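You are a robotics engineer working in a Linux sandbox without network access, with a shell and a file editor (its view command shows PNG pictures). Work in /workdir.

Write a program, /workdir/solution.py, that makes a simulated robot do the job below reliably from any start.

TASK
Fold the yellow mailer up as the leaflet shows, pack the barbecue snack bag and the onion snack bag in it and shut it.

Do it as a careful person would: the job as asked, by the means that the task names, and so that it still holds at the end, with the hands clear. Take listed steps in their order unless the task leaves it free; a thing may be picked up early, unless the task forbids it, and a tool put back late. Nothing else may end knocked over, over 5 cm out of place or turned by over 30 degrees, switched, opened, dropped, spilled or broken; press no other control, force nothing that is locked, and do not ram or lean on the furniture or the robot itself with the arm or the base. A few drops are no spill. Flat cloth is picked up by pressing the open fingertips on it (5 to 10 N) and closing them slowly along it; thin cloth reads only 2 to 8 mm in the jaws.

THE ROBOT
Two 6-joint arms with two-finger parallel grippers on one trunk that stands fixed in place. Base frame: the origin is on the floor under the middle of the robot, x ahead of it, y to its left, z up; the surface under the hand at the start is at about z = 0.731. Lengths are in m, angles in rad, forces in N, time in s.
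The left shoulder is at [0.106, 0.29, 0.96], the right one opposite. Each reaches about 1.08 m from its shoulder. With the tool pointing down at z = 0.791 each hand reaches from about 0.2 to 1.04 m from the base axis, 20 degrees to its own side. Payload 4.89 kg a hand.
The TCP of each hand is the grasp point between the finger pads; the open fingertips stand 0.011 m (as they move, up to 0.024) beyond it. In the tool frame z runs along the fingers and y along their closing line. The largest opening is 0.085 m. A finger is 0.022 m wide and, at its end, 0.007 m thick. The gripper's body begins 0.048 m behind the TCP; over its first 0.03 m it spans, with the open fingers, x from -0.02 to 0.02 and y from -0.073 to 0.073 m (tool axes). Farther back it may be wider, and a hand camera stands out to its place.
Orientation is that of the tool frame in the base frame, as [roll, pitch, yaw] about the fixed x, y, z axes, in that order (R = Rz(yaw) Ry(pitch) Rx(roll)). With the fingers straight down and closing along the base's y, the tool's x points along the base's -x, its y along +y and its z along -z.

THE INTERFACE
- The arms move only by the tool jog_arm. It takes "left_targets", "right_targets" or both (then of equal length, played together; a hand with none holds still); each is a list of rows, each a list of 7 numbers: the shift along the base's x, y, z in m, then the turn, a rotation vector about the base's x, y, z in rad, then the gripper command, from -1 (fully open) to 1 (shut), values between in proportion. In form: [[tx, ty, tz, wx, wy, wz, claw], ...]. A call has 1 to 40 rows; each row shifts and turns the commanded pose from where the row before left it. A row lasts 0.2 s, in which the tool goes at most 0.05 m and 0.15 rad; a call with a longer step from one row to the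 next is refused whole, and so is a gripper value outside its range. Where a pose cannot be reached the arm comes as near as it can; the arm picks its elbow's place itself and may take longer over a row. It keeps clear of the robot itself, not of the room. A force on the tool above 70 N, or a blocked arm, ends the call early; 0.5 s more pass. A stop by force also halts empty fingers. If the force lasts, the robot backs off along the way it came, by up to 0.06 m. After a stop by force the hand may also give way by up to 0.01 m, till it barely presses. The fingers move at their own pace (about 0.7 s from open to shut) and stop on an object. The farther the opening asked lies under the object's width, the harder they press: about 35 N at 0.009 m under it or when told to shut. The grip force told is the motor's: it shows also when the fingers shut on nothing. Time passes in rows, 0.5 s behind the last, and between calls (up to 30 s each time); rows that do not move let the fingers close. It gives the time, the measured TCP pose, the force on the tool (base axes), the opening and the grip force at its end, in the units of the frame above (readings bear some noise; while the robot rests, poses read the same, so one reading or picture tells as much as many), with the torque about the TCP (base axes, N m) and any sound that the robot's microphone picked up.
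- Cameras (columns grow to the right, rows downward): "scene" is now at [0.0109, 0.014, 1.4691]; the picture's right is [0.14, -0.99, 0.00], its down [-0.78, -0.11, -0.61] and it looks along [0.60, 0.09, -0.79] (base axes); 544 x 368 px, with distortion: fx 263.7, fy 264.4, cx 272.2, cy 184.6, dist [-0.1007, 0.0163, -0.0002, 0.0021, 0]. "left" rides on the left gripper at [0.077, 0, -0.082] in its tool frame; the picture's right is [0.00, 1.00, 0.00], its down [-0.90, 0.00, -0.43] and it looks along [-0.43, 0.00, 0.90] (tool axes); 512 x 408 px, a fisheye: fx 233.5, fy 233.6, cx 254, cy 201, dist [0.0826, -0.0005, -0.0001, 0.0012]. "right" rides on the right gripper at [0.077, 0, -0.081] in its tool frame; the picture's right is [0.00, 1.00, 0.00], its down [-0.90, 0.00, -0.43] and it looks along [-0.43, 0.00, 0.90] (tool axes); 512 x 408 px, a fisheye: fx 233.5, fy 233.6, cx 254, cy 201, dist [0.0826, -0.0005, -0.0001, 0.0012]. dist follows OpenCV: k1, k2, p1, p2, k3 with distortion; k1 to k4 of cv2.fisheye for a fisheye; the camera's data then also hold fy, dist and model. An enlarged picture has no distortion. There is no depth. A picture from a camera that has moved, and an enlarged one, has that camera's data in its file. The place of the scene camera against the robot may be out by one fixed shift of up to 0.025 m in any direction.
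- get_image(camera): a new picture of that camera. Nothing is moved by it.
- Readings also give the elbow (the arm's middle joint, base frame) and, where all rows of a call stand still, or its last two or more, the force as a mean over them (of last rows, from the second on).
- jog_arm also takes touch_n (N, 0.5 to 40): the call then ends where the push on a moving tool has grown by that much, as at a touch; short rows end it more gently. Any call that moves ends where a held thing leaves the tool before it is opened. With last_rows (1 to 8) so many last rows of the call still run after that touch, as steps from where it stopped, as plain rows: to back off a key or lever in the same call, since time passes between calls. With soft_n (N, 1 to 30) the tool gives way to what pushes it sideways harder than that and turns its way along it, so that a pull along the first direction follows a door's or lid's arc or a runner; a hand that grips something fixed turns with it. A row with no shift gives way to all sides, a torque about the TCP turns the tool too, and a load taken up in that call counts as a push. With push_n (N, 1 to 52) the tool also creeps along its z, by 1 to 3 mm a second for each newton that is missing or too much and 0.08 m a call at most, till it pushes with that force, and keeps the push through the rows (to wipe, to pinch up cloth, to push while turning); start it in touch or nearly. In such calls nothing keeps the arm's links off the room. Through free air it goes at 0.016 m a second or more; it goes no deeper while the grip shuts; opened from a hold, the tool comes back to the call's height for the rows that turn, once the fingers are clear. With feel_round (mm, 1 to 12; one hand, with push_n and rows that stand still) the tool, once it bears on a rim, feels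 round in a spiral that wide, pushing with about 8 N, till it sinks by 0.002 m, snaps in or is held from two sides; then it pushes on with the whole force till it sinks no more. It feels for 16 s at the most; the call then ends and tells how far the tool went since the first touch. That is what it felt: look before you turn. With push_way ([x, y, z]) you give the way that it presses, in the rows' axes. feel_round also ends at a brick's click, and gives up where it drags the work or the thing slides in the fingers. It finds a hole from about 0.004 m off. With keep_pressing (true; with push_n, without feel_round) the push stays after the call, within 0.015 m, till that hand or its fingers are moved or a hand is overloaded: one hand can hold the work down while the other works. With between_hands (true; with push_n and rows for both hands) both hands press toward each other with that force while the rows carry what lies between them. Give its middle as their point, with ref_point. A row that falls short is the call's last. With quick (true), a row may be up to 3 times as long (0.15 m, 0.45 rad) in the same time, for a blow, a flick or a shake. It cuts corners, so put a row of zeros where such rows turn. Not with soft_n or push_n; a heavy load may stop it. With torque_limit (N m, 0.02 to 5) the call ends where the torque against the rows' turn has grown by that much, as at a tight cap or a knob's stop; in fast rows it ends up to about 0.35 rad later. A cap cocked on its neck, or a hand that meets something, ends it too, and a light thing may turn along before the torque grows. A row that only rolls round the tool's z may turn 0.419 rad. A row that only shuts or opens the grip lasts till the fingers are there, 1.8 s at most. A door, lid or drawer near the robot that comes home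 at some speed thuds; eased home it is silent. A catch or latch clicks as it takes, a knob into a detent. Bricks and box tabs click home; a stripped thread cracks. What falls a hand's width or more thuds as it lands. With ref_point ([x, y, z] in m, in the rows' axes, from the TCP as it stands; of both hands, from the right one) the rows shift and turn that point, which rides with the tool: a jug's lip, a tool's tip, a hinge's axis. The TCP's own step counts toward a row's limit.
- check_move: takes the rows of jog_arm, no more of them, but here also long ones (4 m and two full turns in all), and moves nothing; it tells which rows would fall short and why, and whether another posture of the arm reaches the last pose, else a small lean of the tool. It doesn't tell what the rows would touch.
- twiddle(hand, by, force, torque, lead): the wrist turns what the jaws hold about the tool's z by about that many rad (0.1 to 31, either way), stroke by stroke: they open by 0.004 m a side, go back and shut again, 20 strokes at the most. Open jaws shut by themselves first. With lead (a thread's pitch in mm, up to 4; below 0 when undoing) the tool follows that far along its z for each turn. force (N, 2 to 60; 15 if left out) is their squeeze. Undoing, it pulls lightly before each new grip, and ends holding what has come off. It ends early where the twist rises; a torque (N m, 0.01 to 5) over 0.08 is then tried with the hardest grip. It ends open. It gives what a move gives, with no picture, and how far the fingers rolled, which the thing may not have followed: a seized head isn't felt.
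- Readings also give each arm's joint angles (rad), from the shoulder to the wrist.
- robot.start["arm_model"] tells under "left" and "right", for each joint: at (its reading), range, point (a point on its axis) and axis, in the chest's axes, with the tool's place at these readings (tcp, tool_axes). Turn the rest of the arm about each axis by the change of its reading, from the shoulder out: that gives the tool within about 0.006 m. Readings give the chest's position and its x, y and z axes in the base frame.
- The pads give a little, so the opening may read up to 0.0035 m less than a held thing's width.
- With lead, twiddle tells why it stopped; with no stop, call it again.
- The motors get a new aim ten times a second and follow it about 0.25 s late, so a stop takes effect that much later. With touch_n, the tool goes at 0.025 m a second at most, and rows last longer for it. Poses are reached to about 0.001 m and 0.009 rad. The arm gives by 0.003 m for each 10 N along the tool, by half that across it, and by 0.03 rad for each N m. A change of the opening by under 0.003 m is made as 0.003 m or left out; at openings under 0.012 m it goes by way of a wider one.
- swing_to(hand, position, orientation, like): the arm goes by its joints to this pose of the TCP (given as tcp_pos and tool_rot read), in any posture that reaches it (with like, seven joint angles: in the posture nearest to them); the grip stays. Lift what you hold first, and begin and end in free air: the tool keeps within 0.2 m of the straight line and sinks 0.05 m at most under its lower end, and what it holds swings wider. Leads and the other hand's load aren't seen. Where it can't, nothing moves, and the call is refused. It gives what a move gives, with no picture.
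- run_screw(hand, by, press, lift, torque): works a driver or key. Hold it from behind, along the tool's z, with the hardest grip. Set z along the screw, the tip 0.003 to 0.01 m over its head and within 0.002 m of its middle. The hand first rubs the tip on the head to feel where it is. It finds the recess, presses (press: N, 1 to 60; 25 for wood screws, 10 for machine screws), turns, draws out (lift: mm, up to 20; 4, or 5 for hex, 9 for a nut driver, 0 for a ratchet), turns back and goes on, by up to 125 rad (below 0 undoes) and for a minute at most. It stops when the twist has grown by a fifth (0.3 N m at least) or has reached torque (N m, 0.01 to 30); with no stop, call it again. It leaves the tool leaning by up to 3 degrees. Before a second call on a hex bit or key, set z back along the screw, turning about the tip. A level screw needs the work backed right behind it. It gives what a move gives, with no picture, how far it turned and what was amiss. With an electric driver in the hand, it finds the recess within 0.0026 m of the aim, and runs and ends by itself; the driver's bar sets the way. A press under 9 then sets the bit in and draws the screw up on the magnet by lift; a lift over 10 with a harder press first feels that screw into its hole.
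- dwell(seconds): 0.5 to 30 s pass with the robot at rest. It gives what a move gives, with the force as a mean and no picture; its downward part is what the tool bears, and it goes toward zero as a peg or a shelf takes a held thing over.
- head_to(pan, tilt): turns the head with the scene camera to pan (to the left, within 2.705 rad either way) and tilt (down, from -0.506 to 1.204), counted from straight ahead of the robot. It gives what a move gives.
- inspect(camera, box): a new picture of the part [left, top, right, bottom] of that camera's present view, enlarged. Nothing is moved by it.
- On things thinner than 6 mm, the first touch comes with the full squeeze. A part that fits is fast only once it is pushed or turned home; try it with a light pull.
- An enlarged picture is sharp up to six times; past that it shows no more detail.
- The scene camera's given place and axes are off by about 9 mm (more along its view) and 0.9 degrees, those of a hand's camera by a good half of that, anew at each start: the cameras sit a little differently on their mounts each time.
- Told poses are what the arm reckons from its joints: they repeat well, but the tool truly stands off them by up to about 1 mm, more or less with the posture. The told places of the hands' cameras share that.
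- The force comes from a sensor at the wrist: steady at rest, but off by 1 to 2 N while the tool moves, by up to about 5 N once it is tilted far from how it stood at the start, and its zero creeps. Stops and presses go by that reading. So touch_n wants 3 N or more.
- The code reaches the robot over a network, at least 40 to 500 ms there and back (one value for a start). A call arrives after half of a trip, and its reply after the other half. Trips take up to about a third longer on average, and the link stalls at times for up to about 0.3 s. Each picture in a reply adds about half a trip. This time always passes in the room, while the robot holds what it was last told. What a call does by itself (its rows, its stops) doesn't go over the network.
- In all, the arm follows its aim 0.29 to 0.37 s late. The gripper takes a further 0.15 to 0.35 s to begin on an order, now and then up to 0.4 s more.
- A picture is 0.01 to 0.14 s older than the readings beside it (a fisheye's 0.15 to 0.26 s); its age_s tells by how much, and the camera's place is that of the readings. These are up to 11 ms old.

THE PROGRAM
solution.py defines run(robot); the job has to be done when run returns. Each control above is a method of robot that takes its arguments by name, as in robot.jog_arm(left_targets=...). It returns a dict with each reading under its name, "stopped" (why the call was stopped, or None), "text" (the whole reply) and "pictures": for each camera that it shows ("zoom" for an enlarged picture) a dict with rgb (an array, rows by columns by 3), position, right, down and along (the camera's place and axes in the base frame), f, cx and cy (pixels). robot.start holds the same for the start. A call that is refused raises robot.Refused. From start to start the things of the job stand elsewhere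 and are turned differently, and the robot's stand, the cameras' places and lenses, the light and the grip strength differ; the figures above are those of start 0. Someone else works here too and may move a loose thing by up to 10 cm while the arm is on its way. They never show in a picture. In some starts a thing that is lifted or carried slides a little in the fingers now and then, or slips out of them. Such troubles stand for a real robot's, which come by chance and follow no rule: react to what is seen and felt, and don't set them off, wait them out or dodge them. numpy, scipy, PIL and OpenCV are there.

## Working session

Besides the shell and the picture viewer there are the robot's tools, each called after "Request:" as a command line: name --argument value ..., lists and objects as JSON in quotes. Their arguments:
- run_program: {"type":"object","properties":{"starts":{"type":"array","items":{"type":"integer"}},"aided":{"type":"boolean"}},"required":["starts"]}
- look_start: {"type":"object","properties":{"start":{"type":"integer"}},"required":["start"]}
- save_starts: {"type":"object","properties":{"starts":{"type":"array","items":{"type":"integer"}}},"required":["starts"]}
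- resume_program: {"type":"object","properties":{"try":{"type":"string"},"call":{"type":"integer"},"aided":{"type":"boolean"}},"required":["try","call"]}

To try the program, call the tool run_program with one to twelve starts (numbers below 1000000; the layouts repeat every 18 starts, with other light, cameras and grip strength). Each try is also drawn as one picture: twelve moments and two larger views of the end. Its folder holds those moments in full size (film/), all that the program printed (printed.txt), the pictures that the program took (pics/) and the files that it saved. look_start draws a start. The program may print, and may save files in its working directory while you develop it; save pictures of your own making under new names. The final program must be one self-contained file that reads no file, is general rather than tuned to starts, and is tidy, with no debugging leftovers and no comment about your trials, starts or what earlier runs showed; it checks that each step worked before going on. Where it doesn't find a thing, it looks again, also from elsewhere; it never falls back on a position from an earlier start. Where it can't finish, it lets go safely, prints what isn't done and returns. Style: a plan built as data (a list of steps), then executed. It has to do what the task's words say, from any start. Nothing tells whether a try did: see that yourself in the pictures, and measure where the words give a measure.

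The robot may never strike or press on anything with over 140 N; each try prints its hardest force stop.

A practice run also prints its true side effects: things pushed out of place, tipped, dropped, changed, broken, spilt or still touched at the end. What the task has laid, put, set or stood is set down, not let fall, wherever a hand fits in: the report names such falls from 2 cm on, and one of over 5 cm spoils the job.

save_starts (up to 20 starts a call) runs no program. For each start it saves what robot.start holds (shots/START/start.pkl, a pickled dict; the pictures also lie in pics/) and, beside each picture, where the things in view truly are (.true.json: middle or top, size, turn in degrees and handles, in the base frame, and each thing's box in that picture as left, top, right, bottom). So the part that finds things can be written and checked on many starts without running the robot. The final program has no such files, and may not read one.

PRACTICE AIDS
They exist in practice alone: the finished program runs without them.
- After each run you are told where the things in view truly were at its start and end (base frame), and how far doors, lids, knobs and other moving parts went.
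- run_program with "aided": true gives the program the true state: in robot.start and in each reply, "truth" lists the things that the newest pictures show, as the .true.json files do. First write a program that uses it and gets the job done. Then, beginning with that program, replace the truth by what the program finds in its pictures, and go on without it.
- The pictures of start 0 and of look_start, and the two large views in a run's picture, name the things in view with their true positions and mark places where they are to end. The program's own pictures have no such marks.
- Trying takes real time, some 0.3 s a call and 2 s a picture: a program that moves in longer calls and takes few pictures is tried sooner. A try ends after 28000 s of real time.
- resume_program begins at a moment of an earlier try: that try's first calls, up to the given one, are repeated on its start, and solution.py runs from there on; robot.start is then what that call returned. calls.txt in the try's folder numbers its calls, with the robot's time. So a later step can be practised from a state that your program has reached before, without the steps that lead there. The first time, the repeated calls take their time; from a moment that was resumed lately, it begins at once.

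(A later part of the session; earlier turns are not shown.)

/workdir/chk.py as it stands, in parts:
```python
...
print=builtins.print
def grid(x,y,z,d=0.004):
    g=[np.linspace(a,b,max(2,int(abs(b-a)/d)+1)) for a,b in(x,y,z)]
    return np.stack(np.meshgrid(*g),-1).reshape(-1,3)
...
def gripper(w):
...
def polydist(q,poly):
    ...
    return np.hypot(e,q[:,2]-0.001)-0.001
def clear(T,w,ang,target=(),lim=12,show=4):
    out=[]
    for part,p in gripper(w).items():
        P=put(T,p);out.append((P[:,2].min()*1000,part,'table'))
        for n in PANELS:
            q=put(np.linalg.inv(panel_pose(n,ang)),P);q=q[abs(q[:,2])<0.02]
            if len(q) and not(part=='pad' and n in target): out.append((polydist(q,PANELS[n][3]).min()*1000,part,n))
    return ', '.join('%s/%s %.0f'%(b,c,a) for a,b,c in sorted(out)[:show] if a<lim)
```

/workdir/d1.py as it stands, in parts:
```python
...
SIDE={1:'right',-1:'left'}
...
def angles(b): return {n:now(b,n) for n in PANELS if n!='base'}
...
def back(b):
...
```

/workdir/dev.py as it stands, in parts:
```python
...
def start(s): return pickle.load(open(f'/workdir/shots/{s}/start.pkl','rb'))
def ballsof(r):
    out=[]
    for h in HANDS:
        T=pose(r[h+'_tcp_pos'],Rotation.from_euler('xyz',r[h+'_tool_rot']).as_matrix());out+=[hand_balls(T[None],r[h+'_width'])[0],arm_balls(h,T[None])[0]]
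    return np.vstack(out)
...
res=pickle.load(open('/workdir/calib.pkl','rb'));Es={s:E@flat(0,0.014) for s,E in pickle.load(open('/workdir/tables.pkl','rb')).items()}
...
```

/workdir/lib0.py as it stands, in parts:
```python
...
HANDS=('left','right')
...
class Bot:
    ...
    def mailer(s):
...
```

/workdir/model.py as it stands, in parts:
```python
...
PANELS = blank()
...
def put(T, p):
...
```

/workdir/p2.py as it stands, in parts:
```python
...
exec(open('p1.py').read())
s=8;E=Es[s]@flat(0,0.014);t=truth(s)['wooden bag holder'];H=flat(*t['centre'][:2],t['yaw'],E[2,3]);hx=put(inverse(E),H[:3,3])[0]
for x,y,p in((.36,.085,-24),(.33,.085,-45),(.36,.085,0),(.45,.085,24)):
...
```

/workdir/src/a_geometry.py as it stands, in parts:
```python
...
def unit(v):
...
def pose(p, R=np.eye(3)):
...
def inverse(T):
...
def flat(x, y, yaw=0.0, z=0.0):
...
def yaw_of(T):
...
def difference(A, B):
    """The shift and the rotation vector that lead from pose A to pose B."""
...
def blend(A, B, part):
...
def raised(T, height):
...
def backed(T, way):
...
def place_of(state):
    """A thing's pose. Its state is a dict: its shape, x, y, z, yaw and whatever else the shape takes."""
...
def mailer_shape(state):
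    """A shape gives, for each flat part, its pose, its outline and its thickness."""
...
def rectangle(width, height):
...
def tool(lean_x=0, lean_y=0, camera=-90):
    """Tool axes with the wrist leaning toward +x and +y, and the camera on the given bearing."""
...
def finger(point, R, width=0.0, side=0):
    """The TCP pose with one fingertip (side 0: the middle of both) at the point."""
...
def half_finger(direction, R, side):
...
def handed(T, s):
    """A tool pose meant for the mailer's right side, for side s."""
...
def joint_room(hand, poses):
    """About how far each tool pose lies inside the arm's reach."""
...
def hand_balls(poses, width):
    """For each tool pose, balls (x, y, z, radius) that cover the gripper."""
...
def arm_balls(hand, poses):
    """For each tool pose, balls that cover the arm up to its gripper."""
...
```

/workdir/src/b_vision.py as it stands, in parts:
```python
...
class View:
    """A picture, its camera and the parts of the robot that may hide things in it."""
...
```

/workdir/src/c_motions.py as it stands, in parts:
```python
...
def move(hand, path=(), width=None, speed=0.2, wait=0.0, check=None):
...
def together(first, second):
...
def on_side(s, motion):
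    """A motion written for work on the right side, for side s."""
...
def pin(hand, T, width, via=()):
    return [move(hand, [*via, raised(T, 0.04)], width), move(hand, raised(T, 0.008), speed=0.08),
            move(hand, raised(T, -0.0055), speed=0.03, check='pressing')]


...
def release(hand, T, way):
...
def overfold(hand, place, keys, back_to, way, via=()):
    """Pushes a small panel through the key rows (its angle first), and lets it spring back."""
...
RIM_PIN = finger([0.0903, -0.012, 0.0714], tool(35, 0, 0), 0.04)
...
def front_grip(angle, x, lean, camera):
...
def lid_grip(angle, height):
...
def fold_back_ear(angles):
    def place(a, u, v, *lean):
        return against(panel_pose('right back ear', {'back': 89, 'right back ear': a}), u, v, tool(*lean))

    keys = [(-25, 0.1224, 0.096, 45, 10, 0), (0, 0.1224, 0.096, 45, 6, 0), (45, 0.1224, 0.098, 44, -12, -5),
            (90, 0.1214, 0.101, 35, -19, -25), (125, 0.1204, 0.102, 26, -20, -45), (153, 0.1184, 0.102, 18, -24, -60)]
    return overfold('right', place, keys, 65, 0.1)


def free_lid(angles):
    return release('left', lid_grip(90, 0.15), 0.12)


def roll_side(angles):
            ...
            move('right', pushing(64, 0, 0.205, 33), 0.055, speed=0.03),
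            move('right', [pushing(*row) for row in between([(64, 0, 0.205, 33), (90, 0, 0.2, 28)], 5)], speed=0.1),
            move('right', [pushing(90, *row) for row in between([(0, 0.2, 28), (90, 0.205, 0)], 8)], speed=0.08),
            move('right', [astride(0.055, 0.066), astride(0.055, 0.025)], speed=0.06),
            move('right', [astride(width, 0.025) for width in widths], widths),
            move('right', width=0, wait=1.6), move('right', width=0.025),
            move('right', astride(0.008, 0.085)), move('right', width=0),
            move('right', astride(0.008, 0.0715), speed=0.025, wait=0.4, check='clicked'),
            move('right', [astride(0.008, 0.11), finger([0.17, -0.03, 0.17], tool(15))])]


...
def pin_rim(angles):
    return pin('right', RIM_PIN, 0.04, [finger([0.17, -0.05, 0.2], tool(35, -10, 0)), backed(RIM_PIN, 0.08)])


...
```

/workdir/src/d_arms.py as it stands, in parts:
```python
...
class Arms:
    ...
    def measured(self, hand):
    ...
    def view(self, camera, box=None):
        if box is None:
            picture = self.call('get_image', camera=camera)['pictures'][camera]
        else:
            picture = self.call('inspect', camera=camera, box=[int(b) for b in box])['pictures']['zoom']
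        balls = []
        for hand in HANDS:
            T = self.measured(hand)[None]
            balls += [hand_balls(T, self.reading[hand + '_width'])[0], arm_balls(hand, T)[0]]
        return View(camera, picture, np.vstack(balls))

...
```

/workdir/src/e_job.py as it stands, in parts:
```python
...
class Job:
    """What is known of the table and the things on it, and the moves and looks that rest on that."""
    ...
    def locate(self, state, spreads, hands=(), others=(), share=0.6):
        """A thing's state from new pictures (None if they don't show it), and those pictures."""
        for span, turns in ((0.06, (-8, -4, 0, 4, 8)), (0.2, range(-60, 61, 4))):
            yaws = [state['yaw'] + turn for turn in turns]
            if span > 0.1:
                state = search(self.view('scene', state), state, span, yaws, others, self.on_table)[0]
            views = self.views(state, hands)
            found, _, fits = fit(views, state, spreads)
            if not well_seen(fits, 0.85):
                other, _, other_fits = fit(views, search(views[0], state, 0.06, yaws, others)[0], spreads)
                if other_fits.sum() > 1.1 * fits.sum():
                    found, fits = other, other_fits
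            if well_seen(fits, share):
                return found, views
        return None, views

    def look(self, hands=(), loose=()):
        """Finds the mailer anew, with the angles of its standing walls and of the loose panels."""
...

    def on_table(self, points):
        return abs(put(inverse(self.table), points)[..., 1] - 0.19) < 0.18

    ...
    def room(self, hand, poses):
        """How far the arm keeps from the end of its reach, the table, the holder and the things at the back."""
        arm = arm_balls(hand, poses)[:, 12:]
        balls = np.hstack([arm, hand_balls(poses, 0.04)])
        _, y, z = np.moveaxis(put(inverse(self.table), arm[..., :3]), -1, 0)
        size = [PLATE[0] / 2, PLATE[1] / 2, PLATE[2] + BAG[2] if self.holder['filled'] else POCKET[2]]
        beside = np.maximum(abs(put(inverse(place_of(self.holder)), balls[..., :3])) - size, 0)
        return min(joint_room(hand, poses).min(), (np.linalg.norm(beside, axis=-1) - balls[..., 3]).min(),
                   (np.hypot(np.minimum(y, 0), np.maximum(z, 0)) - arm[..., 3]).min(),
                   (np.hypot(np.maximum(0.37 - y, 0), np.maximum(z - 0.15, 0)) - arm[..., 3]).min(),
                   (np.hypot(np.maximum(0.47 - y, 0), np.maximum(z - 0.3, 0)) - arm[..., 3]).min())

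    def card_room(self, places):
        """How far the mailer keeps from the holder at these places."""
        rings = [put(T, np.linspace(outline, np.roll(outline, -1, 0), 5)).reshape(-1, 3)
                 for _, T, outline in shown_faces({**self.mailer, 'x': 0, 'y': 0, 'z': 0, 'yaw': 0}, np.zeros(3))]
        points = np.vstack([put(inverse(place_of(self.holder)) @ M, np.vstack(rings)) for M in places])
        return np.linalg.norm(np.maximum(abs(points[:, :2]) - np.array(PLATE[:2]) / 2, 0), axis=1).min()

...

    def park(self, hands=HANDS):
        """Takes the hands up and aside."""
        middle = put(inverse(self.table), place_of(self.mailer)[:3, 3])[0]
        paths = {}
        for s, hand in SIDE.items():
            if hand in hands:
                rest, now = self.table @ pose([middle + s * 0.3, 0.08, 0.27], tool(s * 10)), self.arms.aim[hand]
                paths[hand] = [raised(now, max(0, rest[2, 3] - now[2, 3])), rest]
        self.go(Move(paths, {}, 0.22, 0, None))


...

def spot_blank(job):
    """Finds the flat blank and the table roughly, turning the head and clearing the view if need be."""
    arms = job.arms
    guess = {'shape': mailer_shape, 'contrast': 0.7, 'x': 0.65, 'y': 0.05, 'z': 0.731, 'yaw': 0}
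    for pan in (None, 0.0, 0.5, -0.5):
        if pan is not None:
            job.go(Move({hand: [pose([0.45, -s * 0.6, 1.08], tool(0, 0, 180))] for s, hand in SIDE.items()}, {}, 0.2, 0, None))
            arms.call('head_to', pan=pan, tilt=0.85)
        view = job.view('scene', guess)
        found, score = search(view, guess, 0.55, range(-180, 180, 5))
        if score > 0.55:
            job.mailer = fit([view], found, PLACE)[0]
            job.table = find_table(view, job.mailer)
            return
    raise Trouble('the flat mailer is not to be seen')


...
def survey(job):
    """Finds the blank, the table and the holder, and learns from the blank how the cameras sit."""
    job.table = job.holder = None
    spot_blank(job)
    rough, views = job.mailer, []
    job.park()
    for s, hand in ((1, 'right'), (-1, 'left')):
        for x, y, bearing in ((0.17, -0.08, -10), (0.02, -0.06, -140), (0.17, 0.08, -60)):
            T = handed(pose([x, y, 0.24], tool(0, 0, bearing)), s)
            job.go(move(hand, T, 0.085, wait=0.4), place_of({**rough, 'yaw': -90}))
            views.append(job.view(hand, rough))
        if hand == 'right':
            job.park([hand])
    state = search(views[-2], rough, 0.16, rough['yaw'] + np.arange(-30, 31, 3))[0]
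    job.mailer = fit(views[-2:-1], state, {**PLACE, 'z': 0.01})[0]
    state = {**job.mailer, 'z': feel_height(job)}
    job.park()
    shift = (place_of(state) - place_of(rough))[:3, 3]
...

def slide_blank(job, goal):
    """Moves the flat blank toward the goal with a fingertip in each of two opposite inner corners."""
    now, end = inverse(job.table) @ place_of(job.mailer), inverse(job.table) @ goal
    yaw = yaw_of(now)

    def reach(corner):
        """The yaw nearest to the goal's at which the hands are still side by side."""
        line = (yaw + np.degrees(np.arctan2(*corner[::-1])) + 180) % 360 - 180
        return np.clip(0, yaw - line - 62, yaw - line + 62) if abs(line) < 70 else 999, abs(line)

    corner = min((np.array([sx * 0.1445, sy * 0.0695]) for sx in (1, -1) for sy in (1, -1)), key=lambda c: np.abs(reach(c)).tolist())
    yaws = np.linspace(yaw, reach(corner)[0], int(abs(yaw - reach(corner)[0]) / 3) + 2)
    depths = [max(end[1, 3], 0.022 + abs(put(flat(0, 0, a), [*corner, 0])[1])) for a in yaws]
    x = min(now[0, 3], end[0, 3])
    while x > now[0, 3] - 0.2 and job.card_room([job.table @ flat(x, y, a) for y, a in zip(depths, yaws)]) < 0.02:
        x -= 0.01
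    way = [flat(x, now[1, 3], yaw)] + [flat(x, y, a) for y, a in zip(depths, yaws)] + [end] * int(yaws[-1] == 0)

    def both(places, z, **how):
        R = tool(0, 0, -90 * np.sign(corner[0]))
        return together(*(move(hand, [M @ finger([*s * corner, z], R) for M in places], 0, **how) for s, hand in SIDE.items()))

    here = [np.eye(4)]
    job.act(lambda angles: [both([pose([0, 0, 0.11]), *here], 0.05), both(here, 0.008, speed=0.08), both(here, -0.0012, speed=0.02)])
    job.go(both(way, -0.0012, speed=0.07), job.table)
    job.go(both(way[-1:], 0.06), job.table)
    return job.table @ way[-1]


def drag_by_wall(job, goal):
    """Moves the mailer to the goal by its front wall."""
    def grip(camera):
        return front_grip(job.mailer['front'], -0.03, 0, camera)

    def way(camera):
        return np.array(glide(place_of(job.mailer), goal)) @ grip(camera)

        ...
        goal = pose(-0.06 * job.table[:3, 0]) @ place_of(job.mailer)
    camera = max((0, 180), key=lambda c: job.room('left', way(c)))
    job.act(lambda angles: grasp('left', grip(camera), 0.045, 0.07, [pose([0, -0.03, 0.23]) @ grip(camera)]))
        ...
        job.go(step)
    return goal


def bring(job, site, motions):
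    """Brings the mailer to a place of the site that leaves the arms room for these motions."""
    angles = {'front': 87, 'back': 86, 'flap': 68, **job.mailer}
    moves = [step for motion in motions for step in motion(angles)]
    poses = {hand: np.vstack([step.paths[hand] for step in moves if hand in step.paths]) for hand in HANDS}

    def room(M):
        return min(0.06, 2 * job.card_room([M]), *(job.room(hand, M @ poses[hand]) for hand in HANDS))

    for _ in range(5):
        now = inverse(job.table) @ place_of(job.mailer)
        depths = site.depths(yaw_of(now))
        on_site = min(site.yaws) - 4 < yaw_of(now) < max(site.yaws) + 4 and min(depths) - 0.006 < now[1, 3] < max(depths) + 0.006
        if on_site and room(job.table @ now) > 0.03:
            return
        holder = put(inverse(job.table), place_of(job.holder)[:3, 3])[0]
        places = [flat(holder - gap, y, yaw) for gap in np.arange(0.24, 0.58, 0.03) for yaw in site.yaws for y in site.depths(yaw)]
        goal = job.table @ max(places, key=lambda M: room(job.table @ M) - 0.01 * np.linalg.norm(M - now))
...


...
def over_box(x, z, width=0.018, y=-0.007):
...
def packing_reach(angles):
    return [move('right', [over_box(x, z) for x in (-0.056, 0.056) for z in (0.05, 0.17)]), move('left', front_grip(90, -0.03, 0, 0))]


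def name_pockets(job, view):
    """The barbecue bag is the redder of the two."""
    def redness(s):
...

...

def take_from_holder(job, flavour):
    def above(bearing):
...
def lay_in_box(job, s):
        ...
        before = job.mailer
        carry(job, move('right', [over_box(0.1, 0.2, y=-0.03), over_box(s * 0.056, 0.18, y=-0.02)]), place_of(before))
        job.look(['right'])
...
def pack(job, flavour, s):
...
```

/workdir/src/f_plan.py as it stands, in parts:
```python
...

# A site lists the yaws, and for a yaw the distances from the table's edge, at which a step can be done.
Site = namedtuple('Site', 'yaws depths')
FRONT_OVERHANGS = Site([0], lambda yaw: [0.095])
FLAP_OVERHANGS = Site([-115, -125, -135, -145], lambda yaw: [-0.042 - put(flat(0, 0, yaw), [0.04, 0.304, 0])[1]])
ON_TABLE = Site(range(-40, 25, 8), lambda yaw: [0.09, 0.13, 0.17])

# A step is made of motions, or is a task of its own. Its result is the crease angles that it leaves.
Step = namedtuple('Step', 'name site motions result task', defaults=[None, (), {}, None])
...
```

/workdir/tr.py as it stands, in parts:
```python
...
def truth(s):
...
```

```bash
cd /workdir && python3 - <<'EOF'
s=open('src/c_motions.py').read()
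s=s.replace('''    return overfold('right', place, keys, 65, 0.1)


def free_lid(angles):
    return release('left', lid_grip(90, 0.15), 0.12)
''','''    return overfold('right', place, keys, 65, 0.1) + release('left', lid_grip(90, 0.15), 0.12)
''')
s=s.replace("finger([0.17, -0.03, 0.17], tool(15))])]\n","finger([0.17, -0.03, 0.17], tool(15))]),\n            *release('left', level, 0.12)]\n")
open('src/c_motions.py','w').write(s)
s=open('src/e_job.py').read()
s=s.replace('''    def on_table(self, points):''','''    def confirm(self, result):
        """Looks whether the panels have come to these angles."""
        moved = [name for name, angle in result.items() if abs(angle - self.mailer.get(name, 0)) > 30]
        self.mailer = {**self.mailer, **result}
        if moved:
            self.look(HANDS, [name for name in moved if name in ('front', 'back')])

    def on_table(self, points):''')
open('src/e_job.py','w').write(s)
s=open('src/f_plan.py').read()
s=s[:s.index('# A step is made')]+'''# A step is a task of its own, or a list of acts: motions, each with the crease angles that it leaves.
# The mailer is first brought to the site, where there is room for those motions and for the further ones.
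Step = namedtuple('Step', 'name site acts task further', defaults=[None, (), None, ()])


def ear_acts(s):
    return [(on_side(s, hold_front), {'front': 87}), (on_side(s, fold_front_ear), {SIDE[s] + ' front ear': 88}),
            (on_side(s, hold_lid), {'back': 90}), (on_side(s, fold_back_ear), {SIDE[s] + ' back ear': 88, 'back': 86})]


def wall_acts(s):
    locked = {name: 89.5 for name in PANELS if name in ('front', 'back') or SIDE[s] in name and 'wing' not in name}
    return [(on_side(s, hold_lid), {'back': 90}), (on_side(s, roll_side), locked)]


WING_ACTS = [(hold_lid_low, {}), (fold_first_wing, {'right wing': 91}), (fold_flap, {'flap': 67}),
             (hold_flap, {}), (fold_second_wing, {'left wing': 91})]
LID_ACTS = [(pin_rim, {}), (shut_lid, {'lid': 90, 'flap': 90})]
TO_THE_END = [packing_reach] + [motion for motion, _ in WING_ACTS + LID_ACTS]

PLAN = [
    Step('find the mailer and the bags', task=survey),
    Step('raise the front wall', FRONT_OVERHANGS, [(pin_for_front, {}), (raise_front, {'front': 87})]),
    Step('raise the back wall', FLAP_OVERHANGS, [(on_side(-1, pin_for_back), {}), (on_side(-1, raise_back), {'back': 85})]),
    Step('fold the left ears in', ON_TABLE, ear_acts(-1)),
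    Step('fold the right ears in', ON_TABLE, ear_acts(1), further=[roll_side]),
    Step('roll the right side wall in and lock it', ON_TABLE, wall_acts(1)),
    Step('roll the left side wall in and lock it', ON_TABLE, wall_acts(-1)),
    Step('pack the barbecue snack bag', ON_TABLE, task=lambda job: pack(job, 'barbecue', 1), further=TO_THE_END),
    Step('pack the onion snack bag', ON_TABLE, task=lambda job: pack(job, 'onion', -1), further=[packing_reach]),
    Step('fold the wings and the tuck flap in', ON_TABLE, WING_ACTS),
    Step('shut the lid', ON_TABLE, LID_ACTS),
]


def perform(job, step):
    if step.site:
        bring(job, step.site, [motion for motion, _ in step.acts] + list(step.further))
    if step.task:
        step.task(job)
    for motion, result in step.acts:
        job.act(motion)
        job.confirm(result)
    job.park()


def run(robot):
    job = Job(robot)
    for step in PLAN:
        perform(job, step)
'''
open('src/f_plan.py','w').write(s)
EOF
cat > dry2.py <<'EOF'
exec(open('dev.py').read())
import functools,traceback
from scipy.spatial import cKDTree
c=open('chk.py').read();reach=tip_length;exec(c[c.index('def grid'):c.index('def clear')])
@functools.lru_cache(None)
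def cloud(w): return np.vstack(list(gripper(w).values()))[::4]
class Fake:
    Refused=KeyError
    def __init__(s,n):
        s.start=start(n);s.r={k:v for k,v in s.start.items() if k!='pictures'};s.t=0;s.n=n;s.low={}
        s.T={h:pose(s.r[h+'_tcp_pos'],Rotation.from_euler('xyz',s.r[h+'_tool_rot']).as_matrix()) for h in HANDS}
    def jog_arm(s,left_targets=None,right_targets=None,**k):
        J=s.job;tr={};ws={};N=len(left_targets or right_targets);s.t+=N*.2+.8
        for h,rows in zip(HANDS,(left_targets,right_targets)):
            tr[h]=[];ws[h]=[]
            for q in rows or [None]*N:
                if q: s.T[h]=pose(s.T[h][:3,3]+q[:3],Rotation.from_rotvec(q[3:6]).as_matrix()@s.T[h][:3,:3]);s.r[h+'_width']=round((1-q[6])*.0425,3)
                tr[h].append(s.T[h]);ws[h].append(round(min(.085,s.r[h+'_width']),3))
            tr[h]=np.array(tr[h]);s.r[h+'_tcp_pos']=s.T[h][:3,3];s.r[h+'_tool_rot']=Rotation.from_matrix(s.T[h][:3,:3]).as_euler('xyz')
        def note(what,v,lim):
            if v<lim: key=(s.tag,what);s.low[key]=min(s.low.get(key,9),v)
        B={h:np.hstack([arm_balls(h,tr[h]),hand_balls(tr[h],max(ws[h]))]) for h in HANDS}
        note('arms',(np.linalg.norm(B['left'][:,:,None,:3]-B['right'][:,None,:,:3],axis=-1)-B['left'][:,:,None,3]-B['right'][:,None,:,3]).min(),0.012)
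        for h,rows in zip(HANDS,(left_targets,right_targets)):
            if not rows: continue
            note(h[0]+' joint',joint_room(h,tr[h]).min(),0.012)
            if joint_room(h,tr[h]).min()>0.012: note(h[0]+' room',s.room(h,tr[h]),0.012) if 'take_from' not in s.tag else 0
            fast=[i for i,q in enumerate(rows) if np.linalg.norm(q[:3])>0.025 and i%2==0]
            sh=mailer_shape(J.mailer)
            for i in fast:
                P=put(tr[h][i],cloud(ws[h][i]));A=B[h][i][12:27]
                if rows[i][2]<=0: note(h[0]+' floor',P[:,2].min()-J.mailer['z'],0.02)
                if s.free:
                  for n,(T,o,_) in sh.items():
                    q=put(inverse(T),P);q=q[abs(q[:,2])<0.02]
                    if len(q): note(h[0]+'/'+n,polydist(q,o).min(),0.008)
                    note(h[0]+' arm/'+n,(polydist(put(inverse(T),A[:,:3]),o)-A[:,3]).min(),0.005)
        s.r.update(text='',stopped='touch' if 'touch_n' in k else None,right_gripper_force=10);return dict(s.r)
go0=Job.go
def go(job,m,frame=np.eye(4),**o):
    st=traceback.extract_stack();names=[f.name for f in st];R=job.arms.robot
    R.tag=R.step[:22]+':'+[n for n in names if n not in('go','carry')][-1]+(str(R.k) if 'act' in names else '');R.free='park' in names or 'first,' in st[-2].line or 'over_box(0.1' in st[-3].line
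    return go0(job,m._replace(check=None),frame,**o)
Job.go=go
act0=Job.act
def act(job,m): job.arms.robot.k+=1;act0(job,m)
Job.act=act
Job.look=Job.look_for_holder=lambda *a,**k:[None]
Job.confirm=lambda job,r,*a,**k:setattr(job,'mailer',{**job.mailer,**r})
name_pockets=lambda job,v:setattr(job,'pockets',{'barbecue':1,'onion':-1})
for f in('drag_by_wall','slide_blank'):
    def w(job,goal,f0=globals()[f]):
        r=f0(job,goal);G=inverse(job.table)@r;job.arms.robot.pl.append('%.2f,%.2f,%d'%(put(inverse(job.table),place_of(job.holder)[:3,3])[0]-G[0,3],G[1,3],round(yaw_of(G))));return r
    globals()[f]=w
for n in map(int,sys.argv[1:]) if sys.argv[1:] else range(18):
    R=Fake(n);J=R.job=Job(R);t=truth(n)['wooden bag holder'];R.pl=[];R.room=J.room
    J.table=Es[n];J.mailer=dict(res[n],shape=mailer_shape);J.holder=dict(res[n],shape=holder_shape,x=t['centre'][0],y=t['centre'][1],yaw=t['yaw'],filled=(-1,1))
    t0=time.time()
    try:
        R.step='survey';R.k=0;J.park()
        for s, hand in ((1, 'right'), (-1, 'left')):
            for x, y, bearing in SURVEY_POSES: J.go(move(hand, handed(pose([x, y, 0.24], tool(0, 0, bearing)), s), 0.085), place_of({**J.mailer, 'yaw': -90}))
            J.park([hand])
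        for st in PLAN[1:]: R.step=st.name;R.k=0;perform(J,st);R.pl.append('|')
    except Trouble as e: print('TROUBLE',R.tag,e)
    print(n,'%ds'%R.t,'cpu %d'%(time.time()-t0),' '.join(R.pl));print('    ','; '.join('%s %s %d'%(*k,v*1000) for k,v in R.low.items()))
EOF
python3 - <<'EOF'
s=open('/workdir/src/e_job.py').read()
s=s.replace("((0.17, -0.08, -10), (0.02, -0.06, -140), (0.17, 0.08, -60)):","SURVEY_POSES:").replace('def spot_blank','SURVEY_POSES = ((0.17, -0.08, -10), (0.04, -0.08, -140), (0.17, 0.05, -60))\n\n\ndef spot_blank')
open('/workdir/src/e_job.py','w').write(s)
EOF
(python3 dry2.py 0 1 2 3 4 5 6 7 8 > /tmp/a.txt 2>&1 & python3 dry2.py 9 10 11 12 13 14 15 16 17 > /tmp/b.txt 2>&1; wait); cat /tmp/a.txt /tmp/b.txt | cut -c1-700
```

```text
Traceback (most recent call last):
  File "/workdir/dry2.py", line 62, in <module>
    for x, y, bearing in SURVEY_POSES: J.go(move(hand, handed(pose([x, y, 0.24], tool(0, 0, bearing)), s), 0.085), place_of({**J.mailer, 'yaw': -90}))
                                       ~~~~^^^^^^^^^^^^^^^^^^^^^^^^^^^^^^^^^^^^^^^^^^^^^^^^^^^^^^^^^^^^^^^^^^^^^^^^^^^^^^^^^^^^^^^^^^^^^^^^^^^^^^^^^^^
  File "/workdir/dry2.py", line 42, in go
    R.tag=R.step[:22]+':'+[n for n in names if n not in('go','carry')][-1]+(str(R.k) if 'act' in names else '');R.free='park' in names or 'first,' in st[-2].line or 'over_box(0.1' in st[-3].line
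                                                                                                                                                                                       ~~^^^^
IndexError: list index out of range
Traceback (most recent call last):
  File "/workdir/dry2.py", line 62, in <module>
    for x, y, bearing in SURVEY_POSES: J.go(move(hand, handed(pose([x, y, 0.24], tool(0, 0, bearing)), s), 0.085), place_of({**J.mailer, 'yaw': -90}))
                                       ~~~~^^^^^^^^^^^^^^^^^^^^^^^^^^^^^^^^^^^^^^^^^^^^^^^^^^^^^^^^^^^^^^^^^^^^^^^^^^^^^^^^^^^^^^^^^^^^^^^^^^^^^^^^^^^
  File "/workdir/dry2.py", line 42, in go
    R.tag=R.step[:22]+':'+[n for n in names if n not in('go','carry')][-1]+(str(R.k) if 'act' in names else '');R.free='park' in names or 'first,' in st[-2].line or 'over_box(0.1' in st[-3].line
                                                                                                                                                                                       ~~^^^^
IndexError: list index out of range
```

```bash
cd /workdir && sed -i "s/in st\[-3\].line/in st[-3:][0].line/" dry2.py && cat > dry.sh <<'EOF'
#!/bin/bash
export OMP_NUM_THREADS=1 OPENBLAS_NUM_THREADS=1
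(python3 dry2.py 0 1 2 3 4 5 6 7 8 > /tmp/a.txt 2>&1 & python3 dry2.py 9 10 11 12 13 14 15 16 17 > /tmp/b.txt 2>&1; wait); cat /tmp/a.txt /tmp/b.txt | grep -v '^ *$' | sed 's/ the / /g' | cut -c1-${1:-500}
EOF
chmod +x dry.sh; ./dry.sh
```

```text
0 574s cpu 3 0.33,0.09,0 | 0.39,0.09,0 0.39,0.23,-145 | 0.48,0.17,0 | 0.39,0.09,-24 | | | 0.27,0.09,-40 | | | |
     raise front wall:act1 r room -4; raise front wall:slide_blank r room 5; fold right ears in:act3 arms -24; pack barbecue snac:grip_gently r room -13; pack barbecue snac:lay_in_box r/flap 3; pack onion snack b:grip_gently r room -13; fold wings and the:act4 arms 3; shut lid:act1 r/right wing 7
1 552s cpu 3 0.33,0.10,0 | 0.45,0.20,-135 | 0.54,0.13,0 | 0.39,0.09,-32 | | | 0.27,0.09,-32 | | | |
     raise front wall:act1 r room -6; raise front wall:slide_blank r room 4; fold right ears in:act3 arms 0; pack barbecue snac:grip_gently r room -13; pack onion snack b:grip_gently r room -13
2 539s cpu 2 0.36,0.09,0 | 0.57,0.20,-135 | 0.48,0.09,-8 | 0.57,0.09,16 | | | | | | |
     pack barbecue snac:grip_gently r room -13; pack onion snack b:grip_gently r room -13; shut lid:act1 r/right wing 7
3 558s cpu 3 0.33,0.09,0 | 0.48,0.20,-135 | 0.48,0.09,0 | 0.57,0.09,0 | | | 0.39,0.09,0 | | | |
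     fold left ears in:act1 l joint -5; pack barbecue snac:park arms 9; pack barbecue snac:grip_gently r room -13; pack onion snack b:grip_gently r room -13
4 568s cpu 3 0.39,0.10,0 | 0.45,0.10,0 0.39,0.23,-145 | 0.51,0.13,-8 | 0.45,0.09,-32 | | | 0.27,0.09,-40 | | | |
     raise front wall:act1 r joint -12; raise front wall:slide_blank r joint 8; fold right ears in:act3 arms -4; pack barbecue snac:grip_gently r room -13; pack onion snack b:grip_gently r room -13; shut lid:act1 r/right wing 7
5 587s cpu 3 0.30,0.09,0 | 0.36,0.10,0 0.42,0.09,0 0.42,0.23,-145 | 0.51,0.17,0 | 0.48,0.09,-16 | | | 0.27,0.13,-32 | | | |
     raise front wall:act1 r room -12; raise front wall:slide_blank r room -1; pack barbecue snac:park arms 2; pack barbecue snac:grip_gently r room -13; pack onion snack b:grip_gently r room -13
6 539s cpu 2 0.39,0.10,0 | 0.42,0.20,-135 | 0.42,0.09,-8 | 0.39,0.09,-24 | | | | | | |
     pack barbecue snac:grip_gently r room -13; pack onion snack b:grip_gently r room -13; shut lid:act1 r/right wing 7
7 559s cpu 3 0.42,0.10,0 | 0.45,0.23,-145 | 0.57,0.17,8 | 0.54,0.09,16 | | | 0.33,0.13,-24 | | | |
     pack barbecue snac:park arms -7; pack barbecue snac:grip_gently r room -13; pack onion snack b:grip_gently r room -13; shut lid:act1 r/right wing 7
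TROUBLE survey:<module> right hand cannot reach there
8 9s cpu 0 
9 584s cpu 3 0.33,0.10,0 | 0.39,0.10,0 0.45,0.10,0 0.39,0.23,-145 | 0.36,0.09,-8 | 0.36,0.09,-32 | | | 0.24,0.09,-32 | | | |
     fold right ears in:act3 arms -26; pack barbecue snac:grip_gently r room -13; pack onion snack b:grip_gently r room -13
10 558s cpu 2 0.40,0.16,-92 0.39,0.09,0 | 0.45,0.20,-135 | 0.48,0.09,-16 | 0.42,0.09,-24 | | | | | | |
     raise front wall:park r joint -22; raise front wall:act2 l room 11; raise front wall:slide_blank l room 5; pack barbecue snac:grip_gently r room -13; pack onion snack b:grip_gently r room -13; shut lid:act1 r/right wing 7
11 542s cpu 2 0.42,0.10,0 | 0.42,0.23,-145 | 0.57,0.17,0 | 0.39,0.09,-32 | | | | | | |
     pack barbecue snac:grip_gently r room -13; pack onion snack b:grip_gently r room -13
12 556s cpu 3 0.36,0.10,0 | 0.51,0.20,-135 | 0.48,0.09,-8 | 0.57,0.09,16 | | | 0.48,0.09,8 | | | |
     pack barbecue snac:grip_gently r room -13; pack onion snack b:grip_gently r room -13
13 538s cpu 2 0.33,0.09,0 | 0.48,0.20,-135 | 0.48,0.09,-8 | 0.42,0.09,-24 | | | | | | |
     pack barbecue snac:grip_gently r room -13; pack onion snack b:grip_gently r room -13; shut lid:act1 r/right wing 7
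14 565s cpu 4 0.36,0.09,0 | 0.48,0.23,-145 | 0.24,0.09,-32 | 0.36,0.09,-40 | | 0.33,0.09,-24 | 0.30,0.17,-32 | | | |
     raise front wall:slide_blank l joint -2; fold left ears in:act3 l joint 10; fold left ears in:act5 l room 10; fold right ears in:act3 arms -33; pack barbecue snac:grip_gently r room -13; pack onion snack b:grip_gently r room -13
15 542s cpu 2 0.42,0.10,0 | 0.51,0.23,-145 | 0.51,0.09,-8 | 0.57,0.09,16 | | | | | | |
     pack barbecue snac:grip_gently r room -13; pack onion snack b:grip_gently r room -13; shut lid:act1 r/right wing 7
16 561s cpu 3 0.33,0.09,0 | 0.51,0.20,-135 | 0.33,0.17,16 | 0.57,0.09,8 | | | 0.45,0.13,8 | | | |
     fold left ears in:park arms -2; pack barbecue snac:grip_gently r room -13; pack onion snack b:grip_gently r room -13
17 571s cpu 4 0.36,0.09,0 | 0.51,0.23,-145 | 0.57,0.17,0 | 0.36,0.09,-40 | | 0.36,0.09,-24 | 0.33,0.17,-24 | | | |
     fold right ears in:act3 arms -4; pack barbecue snac:grip_gently r room -13; pack onion snack b:grip_gently r room -13; shut lid:act1 r/right wing 7
```

```bash
cd /workdir && python3 - <<'EOF'
s=open('src/e_job.py').read()
s=s.replace('''        middle = put(inverse(self.table), place_of(self.mailer)[:3, 3])[0]
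        paths = {}
        for s, hand in SIDE.items():
            if hand in hands:
                rest, now = self.table @ pose([middle + s * 0.3, 0.08, 0.27], tool(s * 10)), self.arms.aim[hand]''','''        robot, middle = put(inverse(self.table), [np.zeros(3), place_of(self.mailer)[:3, 3]])[:, 0]
        paths = {}
        for s, hand in SIDE.items():
            if hand in hands:
                x = max(middle + 0.3, robot + 0.15) if s > 0 else min(middle - 0.3, robot - 0.45)
                rest, now = self.table @ pose([x, 0.08, 0.27], tool(s * 10)), self.arms.aim[hand]''')
s=s.replace('''    def card_room(self, places):''','''    def roomiest(self, hand, ways):
        """The index of the way that leaves the arm most room, also in getting there and back."""
        def room(way):
            trips = [blend(self.arms.aim[hand], raised(end, 0.15), part) for end in (way[0], way[-1]) for part in (0.25, 0.5, 0.75)]
            turn = np.linalg.norm(difference(self.arms.aim[hand], way[0])[1])
            return min(0.05, self.room(hand, np.array([*trips, *way]))) - 0.003 * turn - (turn > 2.8)

        return int(np.argmax([room(way) for way in ways]))

    def card_room(self, places):''')
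s=s.replace('''            T = handed(pose([x, y, 0.24], tool(0, 0, bearing)), s)
            job.go(move(hand, T, 0.085, wait=0.4), place_of({**rough, 'yaw': -90}))''','''            job.hover(hand, place_of({**rough, 'yaw': -90}) @ handed(pose([x, y, 0.24], tool(0, 0, bearing)), s))''')
s=s.replace('''    def park(self, hands=HANDS):''','''    def hover(self, hand, T):
        """Takes the open hand to a pose for a picture, or as near as it reaches."""
        for _ in range(20):
            if joint_room(hand, T[None])[0] < 0.02:
                T = pose(0.02 * unit([0.5, 0.3 if hand == 'left' else -0.3, T[2, 3]] - T[:3, 3])) @ T
        self.go(move(hand, T, 0.085, wait=0.4))

    def park(self, hands=HANDS):''')
a=s.index("    corner = min((np.array");b=s.index("def drag_by_wall")
s=s[:a]+'''    corner = min((np.array([sx * 0.137, sy * 0.0585]) for sx in (1, -1) for sy in (1, -1)), key=lambda c: np.abs(reach(c)).tolist())
    yaws = np.linspace(yaw, reach(corner)[0], int(abs(yaw - reach(corner)[0]) / 3) + 2)
    depths = [max(end[1, 3], 0.036 + abs(put(flat(0, 0, a), [*corner, 0])[1])) for a in yaws]
    x = min(now[0, 3], end[0, 3])
    while x > now[0, 3] - 0.2 and job.card_room([job.table @ flat(x, y, a) for y, a in zip(depths, yaws)]) < 0.02:
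        x -= 0.01
    way = [now, flat(x, now[1, 3], yaw)] + [flat(x, y, a) for y, a in zip(depths, yaws)] + [end] * int(yaws[-1] == 0)
    way, tips = job.table @ np.array(way), {}
    for s, hand in SIDE.items():
        options = [finger([*(s * corner + np.sign(s * corner) * half_finger(np.eye(3)[:2], R, 0)), 0], R)
                   for R in (tool(0, 0, bearing) for bearing in (-90, 0, 90, 180))]
        tips[hand] = options[job.roomiest(hand, [way @ T for T in options])]

    def both(places, z, **how):
        return together(*(move(hand, places @ raised(tips[hand], z), 0, **how) for hand in HANDS))

    here = np.eye(4)
    job.act(lambda angles: [both([raised(here, 0.11), here], 0.05), both(here, 0.008, speed=0.08), both(here, -0.0012, speed=0.02)])
    job.go(both(way[1:], -0.0012, speed=0.07))
    job.go(both(way[-1], 0.06))
    return way[-1]


'''+s[b:]
s=s.replace("camera = max((0, 180), key=lambda c: job.room('left', way(c)))","camera = 180 * job.roomiest('left', [way(0), way(180)])")
s=s.replace('''    moves = [step for motion in motions for step in motion(angles)]
    poses = {hand: np.vstack([step.paths[hand] for step in moves if hand in step.paths]) for hand in HANDS}

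    def room(M):
        return min(0.06, 2 * job.card_room([M]), *(job.room(hand, M @ poses[hand]) for hand in HANDS))
''','''    moves = [step for motion in motions for step in motion(angles)]
    poses = {hand: np.vstack([step.paths[hand] for step in moves if hand in step.paths]) for hand in HANDS}
    last, pairs = {}, []
    for hand, T in ((hand, T) for step in moves for hand, path in step.paths.items() for T in path):
        last[hand] = T
        pairs += [[last[h] for h in HANDS]] if len(last) == 2 else []
    pairs = np.array(pairs[::3])

    def room(M):
        least = min(0.05, 2 * job.card_room([M]), *(job.room(hand, M @ poses[hand]) for hand in HANDS))
        left, right = (body_balls(hand, M @ pairs[:, i])[:, 15:31] for i, hand in enumerate(HANDS))
        apart = np.linalg.norm(left[:, :, None, :3] - right[:, None, :, :3], axis=-1) - left[:, :, None, 3] - right[:, None, :, 3]
        return min(least, apart.min() + 0.01)
''')
s=s.replace('''        arm = arm_balls(hand, poses)[:, 12:]
        balls = np.hstack([arm, hand_balls(poses, 0.04)])
''','''        balls = body_balls(hand, poses)[:, 12:]
        arm = balls[:, :15]
''')
s=s.replace("np.arange(0.24, 0.58, 0.03)","np.arange(site.gap, 0.55, 0.03)")
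s=s.replace("for z in (0.05, 0.17)]), move('left', front_grip(90, -0.03, 0, 0))]","for z in (0.05, 0.17)]), move('left', finger([-0.3, 0, 0.25], tool()))]")
open('src/e_job.py','w').write(s)
s=open('src/a_geometry.py').read()
s+='''def body_balls(hand, poses, width=0.04):
    return np.hstack([arm_balls(hand, poses), hand_balls(poses, width)])


'''
open('src/a_geometry.py','w').write(s)
s=open('src/d_arms.py').read()
a=s.index("        balls = []");b=s.index("        return View(")
s=s[:a]+"        balls = [body_balls(hand, self.measured(hand)[None], self.reading[hand + '_width'])[0] for hand in HANDS]\n"+s[b:]
open('src/d_arms.py','w').write(s)
s=open('src/f_plan.py').read()
s=s.replace("'yaws depths'","'gap yaws depths'").replace("Site([0]","Site(0.41, [0]").replace("Site([-115","Site(0.41, [-115").replace("Site(range(-40","Site(0.27, range(-40")
s=s.replace("# A site lists the yaws, and for a yaw the distances from the table's edge, at which a step can be done.","# Where a step can be done: the least gap to the holder, the yaws, and for a yaw the distances from the table's edge.")
open('src/f_plan.py','w').write(s)
s=open('dry2.py').read()
s=s.replace("J.go(move(hand, handed(pose([x, y, 0.24], tool(0, 0, bearing)), s), 0.085), place_of({**J.mailer, 'yaw': -90}))","J.hover(hand, place_of({**J.mailer, 'yaw': -90})@handed(pose([x, y, 0.24], tool(0, 0, bearing)), s))").replace("if 'take_from' not in s.tag","if 'take_from' not in s.tag and 'grip_g' not in s.tag")
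open('dry2.py','w').write(s)
s=open('src/c_motions.py').read()
s=s.replace("[finger([0.17, -0.05, 0.2], tool(35, -10, 0)), backed(RIM_PIN, 0.08)]","[finger([0.18, -0.07, 0.2], tool(35, -10, 0)), backed(RIM_PIN, 0.08)]")
s=s.replace("[*via, raised(T, 0.04)], width)","[*via, backed(raised(T, 0.008), 0.035)], width)")
open('src/c_motions.py','w').write(s)
EOF
./dry.sh
```

```text
0 565s cpu 4 0.41,0.09,0 | 0.41,0.23,-145 | 0.48,0.17,0 | 0.39,0.09,-24 | | | 0.27,0.09,-40 | | | |
     raise front wall:act3 arms -30; raise front wall:park arms 11; fold right ears in:act3 arms -24; pack barbecue snac:lay_in_box r/flap 3; fold wings and the:act4 arms 3
1 555s cpu 4 0.41,0.10,0 | 0.44,0.20,-135 | 0.45,0.13,-8 | 0.39,0.09,-32 | | | 0.30,0.09,-32 | | | |
     raise front wall:act1 r room -6; raise front wall:slide_blank r room 6; fold right ears in:act3 arms 0
2 544s cpu 3 0.41,0.09,0 | 0.53,0.20,-135 | 0.54,0.09,-8 | 0.54,0.09,16 | | | | | | |
3 565s cpu 4 0.41,0.09,0 | 0.50,0.17,-125 | 0.33,0.09,-8 | 0.54,0.09,16 | | | 0.42,0.09,8 | | | |
4 557s cpu 3 0.41,0.10,0 | 0.41,0.23,-145 | 0.51,0.13,-8 | 0.45,0.09,-24 | | | 0.27,0.09,-32 | | | |
     raise front wall:act1 r joint -7; raise front wall:slide_blank r joint 2
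5 563s cpu 3 0.41,0.10,0 | 0.41,0.23,-145 | 0.51,0.17,0 | 0.48,0.09,-8 | | | 0.30,0.13,-16 | | | |
6 542s cpu 2 0.41,0.10,0 | 0.44,0.17,-125 | 0.45,0.09,-16 | 0.39,0.09,-24 | | | | | | |
7 563s cpu 4 0.41,0.09,0 | 0.44,0.23,-145 | 0.45,0.13,-8 | 0.54,0.09,16 | | | 0.36,0.13,-16 | | | |
8 577s cpu 5 0.41,0.10,0 | 0.41,0.23,-145 | 0.36,0.13,0 | 0.45,0.09,16 | 0.45,0.09,-8 | | 0.30,0.09,-8 | | | |
     raise back wall:park l joint 9; fold left ears in:act1 l joint -16
9 561s cpu 4 0.41,0.09,0 | 0.41,0.23,-145 | 0.33,0.09,-16 | 0.36,0.09,-32 | | | 0.30,0.09,-32 | | | |
     raise front wall:act3 arms -5; fold right ears in:act3 arms -26
TROUBLE raise front wall:park mailer does not come to its place
10 93s cpu 0 0.41,0.17,-95 0.41,0.17,-95 0.41,0.17,-95 0.41,0.17,-95 0.41,0.17,-95
     raise front wall:park r joint -28; raise front wall:act2 r joint -2; raise front wall:act3 r joint -2; raise front wall:act4 r joint -2; raise front wall:act5 r joint -2
11 544s cpu 3 0.41,0.09,0 | 0.41,0.23,-145 | 0.54,0.13,-8 | 0.42,0.09,-32 | | | | | | |
12 559s cpu 4 0.41,0.10,0 | 0.53,0.17,-125 | 0.51,0.09,-8 | 0.54,0.09,16 | | | 0.48,0.09,16 | | | |
13 542s cpu 3 0.41,0.09,0 | 0.47,0.17,-125 | 0.48,0.09,-16 | 0.42,0.09,-24 | | | | | | |
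14 569s cpu 5 0.41,0.10,0 | 0.47,0.23,-145 | 0.27,0.09,-32 | 0.36,0.09,-40 | | 0.36,0.09,-24 | 0.30,0.17,-32 | | | |
     raise front wall:slide_blank l joint -5; raise front wall:act3 arms -12; raise back wall:act1 l joint 10; raise back wall:drag_by_wall l joint 10; fold left ears in:act3 l joint 9; fold left ears in:act5 l room 10; fold right ears in:act3 arms -33
15 546s cpu 2 0.44,0.10,0 | 0.50,0.23,-145 | 0.51,0.09,-16 | 0.54,0.09,16 | | | | | | |
16 532s cpu 2 0.41,0.09,0 | 0.50,0.20,-135 | 0.51,0.09,-16 | | | | | | | |
17 575s cpu 5 0.41,0.09,0 | 0.47,0.23,-145 | 0.54,0.17,0 | 0.39,0.09,-40 | | 0.39,0.09,-24 | 0.33,0.17,-24 | | | |
     fold right ears in:act3 arms -31
```

```bash
cd /workdir && python3 - <<'EOF'
s=open('src/e_job.py').read()
a=s.index("def slide_blank");b=s.index("    def both(places")
s=s[:a]+'''def sliding_way(job, goal, corner):
    """The blank's way toward the goal, as far as the hands stay side by side with the right one in this corner."""
    now, end = inverse(job.table) @ place_of(job.mailer), inverse(job.table) @ goal
    yaw = yaw_of(now)
    line = (yaw + np.degrees(np.arctan2(corner[1], corner[0])) + 180) % 360 - 180
    if abs(line) > 72:
        return None
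    last = np.clip(0, yaw - line - 68, yaw - line + 68)
    yaws = np.linspace(yaw, last, int(abs(yaw - last) / 3) + 2)
    depths = [max(end[1, 3], 0.036 + abs(put(flat(0, 0, a), [*corner, 0])[1])) for a in yaws]
    x = min(now[0, 3], end[0, 3])
    while x > now[0, 3] - 0.2 and job.card_room([job.table @ flat(x, y, a) for y, a in zip(depths, yaws)]) < 0.02:
        x -= 0.01
    return job.table @ np.array([now, flat(x, now[1, 3], yaw), *map(flat, [x] * len(yaws), depths, yaws)] + [end] * int(last == 0))


def slide_blank(job, goal):
    """Moves the flat blank toward the goal with a fingertip in each of two opposite inner corners."""
    choices = []
    for corner in rectangle(0.274, 0.117):
        way = sliding_way(job, goal, corner)
        if way is not None:
            tips, rooms = {}, []
            for s, hand in SIDE.items():
                options = [finger([*(s * corner + np.sign(s * corner) * half_finger(np.eye(3)[:2], R, 0)), 0], R)
                           for R in (tool(0, 0, bearing) for bearing in (-90, 0, 90, 180))]
                tips[hand] = max(options, key=lambda T: job.way_room(hand, way @ T))
                rooms.append(job.way_room(hand, way @ tips[hand]))
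            choices.append((min(rooms) - 0.002 * abs(yaw_of(inverse(goal) @ way[-1])), way, tips))
    _, way, tips = max(choices, key=lambda choice: choice[0])

'''+s[b:]
a=s.index("    def roomiest");b=s.index("    def card_room")
s=s[:a]+'''    def way_room(self, hand, way):
        """The room along a way and in getting there and back, less a little for turning the hand."""
        trips = [blend(self.arms.aim[hand], raised(end, 0.15), part) for end in (way[0], way[-1]) for part in np.linspace(0.1, 1, 10)]
        turn = np.linalg.norm(difference(self.arms.aim[hand], way[0])[1])
        return min(0.05, self.room(hand, np.array([*trips, *way]))) - 0.003 * turn

'''+s[b:]
s=s.replace("camera = 180 * job.roomiest('left', [way(0), way(180)])","camera = max((0, 180), key=lambda c: job.way_room('left', way(c)))")
s=s.replace("    pairs = np.array(pairs[::3])\n","""    pairs = np.array([pair for i, pair in enumerate(pairs) if i % 5 == 0 or np.abs(np.subtract(pair, pairs[i - 1])[:, :3, 3]).max() > 0.04])
    poses['left'] = np.vstack([poses['left'], [backed(front_grip(90, -0.03, 0, 0), way) for way in (0, 0.15)]])
""")
s=s.replace('''        left, right = (body_balls(hand, M @ pairs[:, i])[:, 15:31] for i, hand in enumerate(HANDS))
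''','''        left, right = (body_balls(hand, M @ pairs[:, i])[:, 4:31] for i, hand in enumerate(HANDS))
''').replace("apart.min() + 0.01","apart.min()")
open('src/e_job.py','w').write(s)
s=open('dry2.py').read()
s=s.replace("note('arms',(np.linalg.norm(B['left'][:,:,None,:3]-B['right'][:,None,:,:3],axis=-1)-B['left'][:,:,None,3]-B['right'][:,None,:,3]).min(),0.012)","D=np.linalg.norm(B['left'][:,:,None,:3]-B['right'][:,None,:,:3],axis=-1)-B['left'][:,:,None,3]-B['right'][:,None,:,3];note('arms%d/%d'%np.unravel_index(D.argmin(),D.shape)[1:],D.min(),0.012)")
open('dry2.py','w').write(s)
EOF
./dry.sh | grep -v '^[0-9]* 5[2-6]'
```

```text
     raise front wall:act3 arms1/23 -29; raise front wall:act3 arms0/23 -30; raise front wall:act3 arms2/23 6; raise front wall:act3 arms2/24 11; raise front wall:park arms4/24 11
8 575s cpu 5 0.41,0.10,0 | 0.44,0.20,-135 | 0.36,0.13,0 | 0.45,0.09,16 | 0.45,0.09,-8 | | 0.30,0.09,-8 | | | |
     raise front wall:act3 arms3/23 -5
     raise front wall:slide_blank r joint 0; raise front wall:park r joint -43; raise front wall:act2 l room 1; raise front wall:slide_blank l room 1
     raise front wall:act3 arms0/30 -12; raise front wall:act3 arms0/24 6; raise back wall:act1 l joint 10; raise back wall:drag_by_wall l joint 10; fold left ears in:act3 l joint 9; fold left ears in:act5 l room 10; fold right ears in:act3 arms1/30 7; fold right ears in:act3 arms1/23 3; fold wings and the:act4 arms1/23 4
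```

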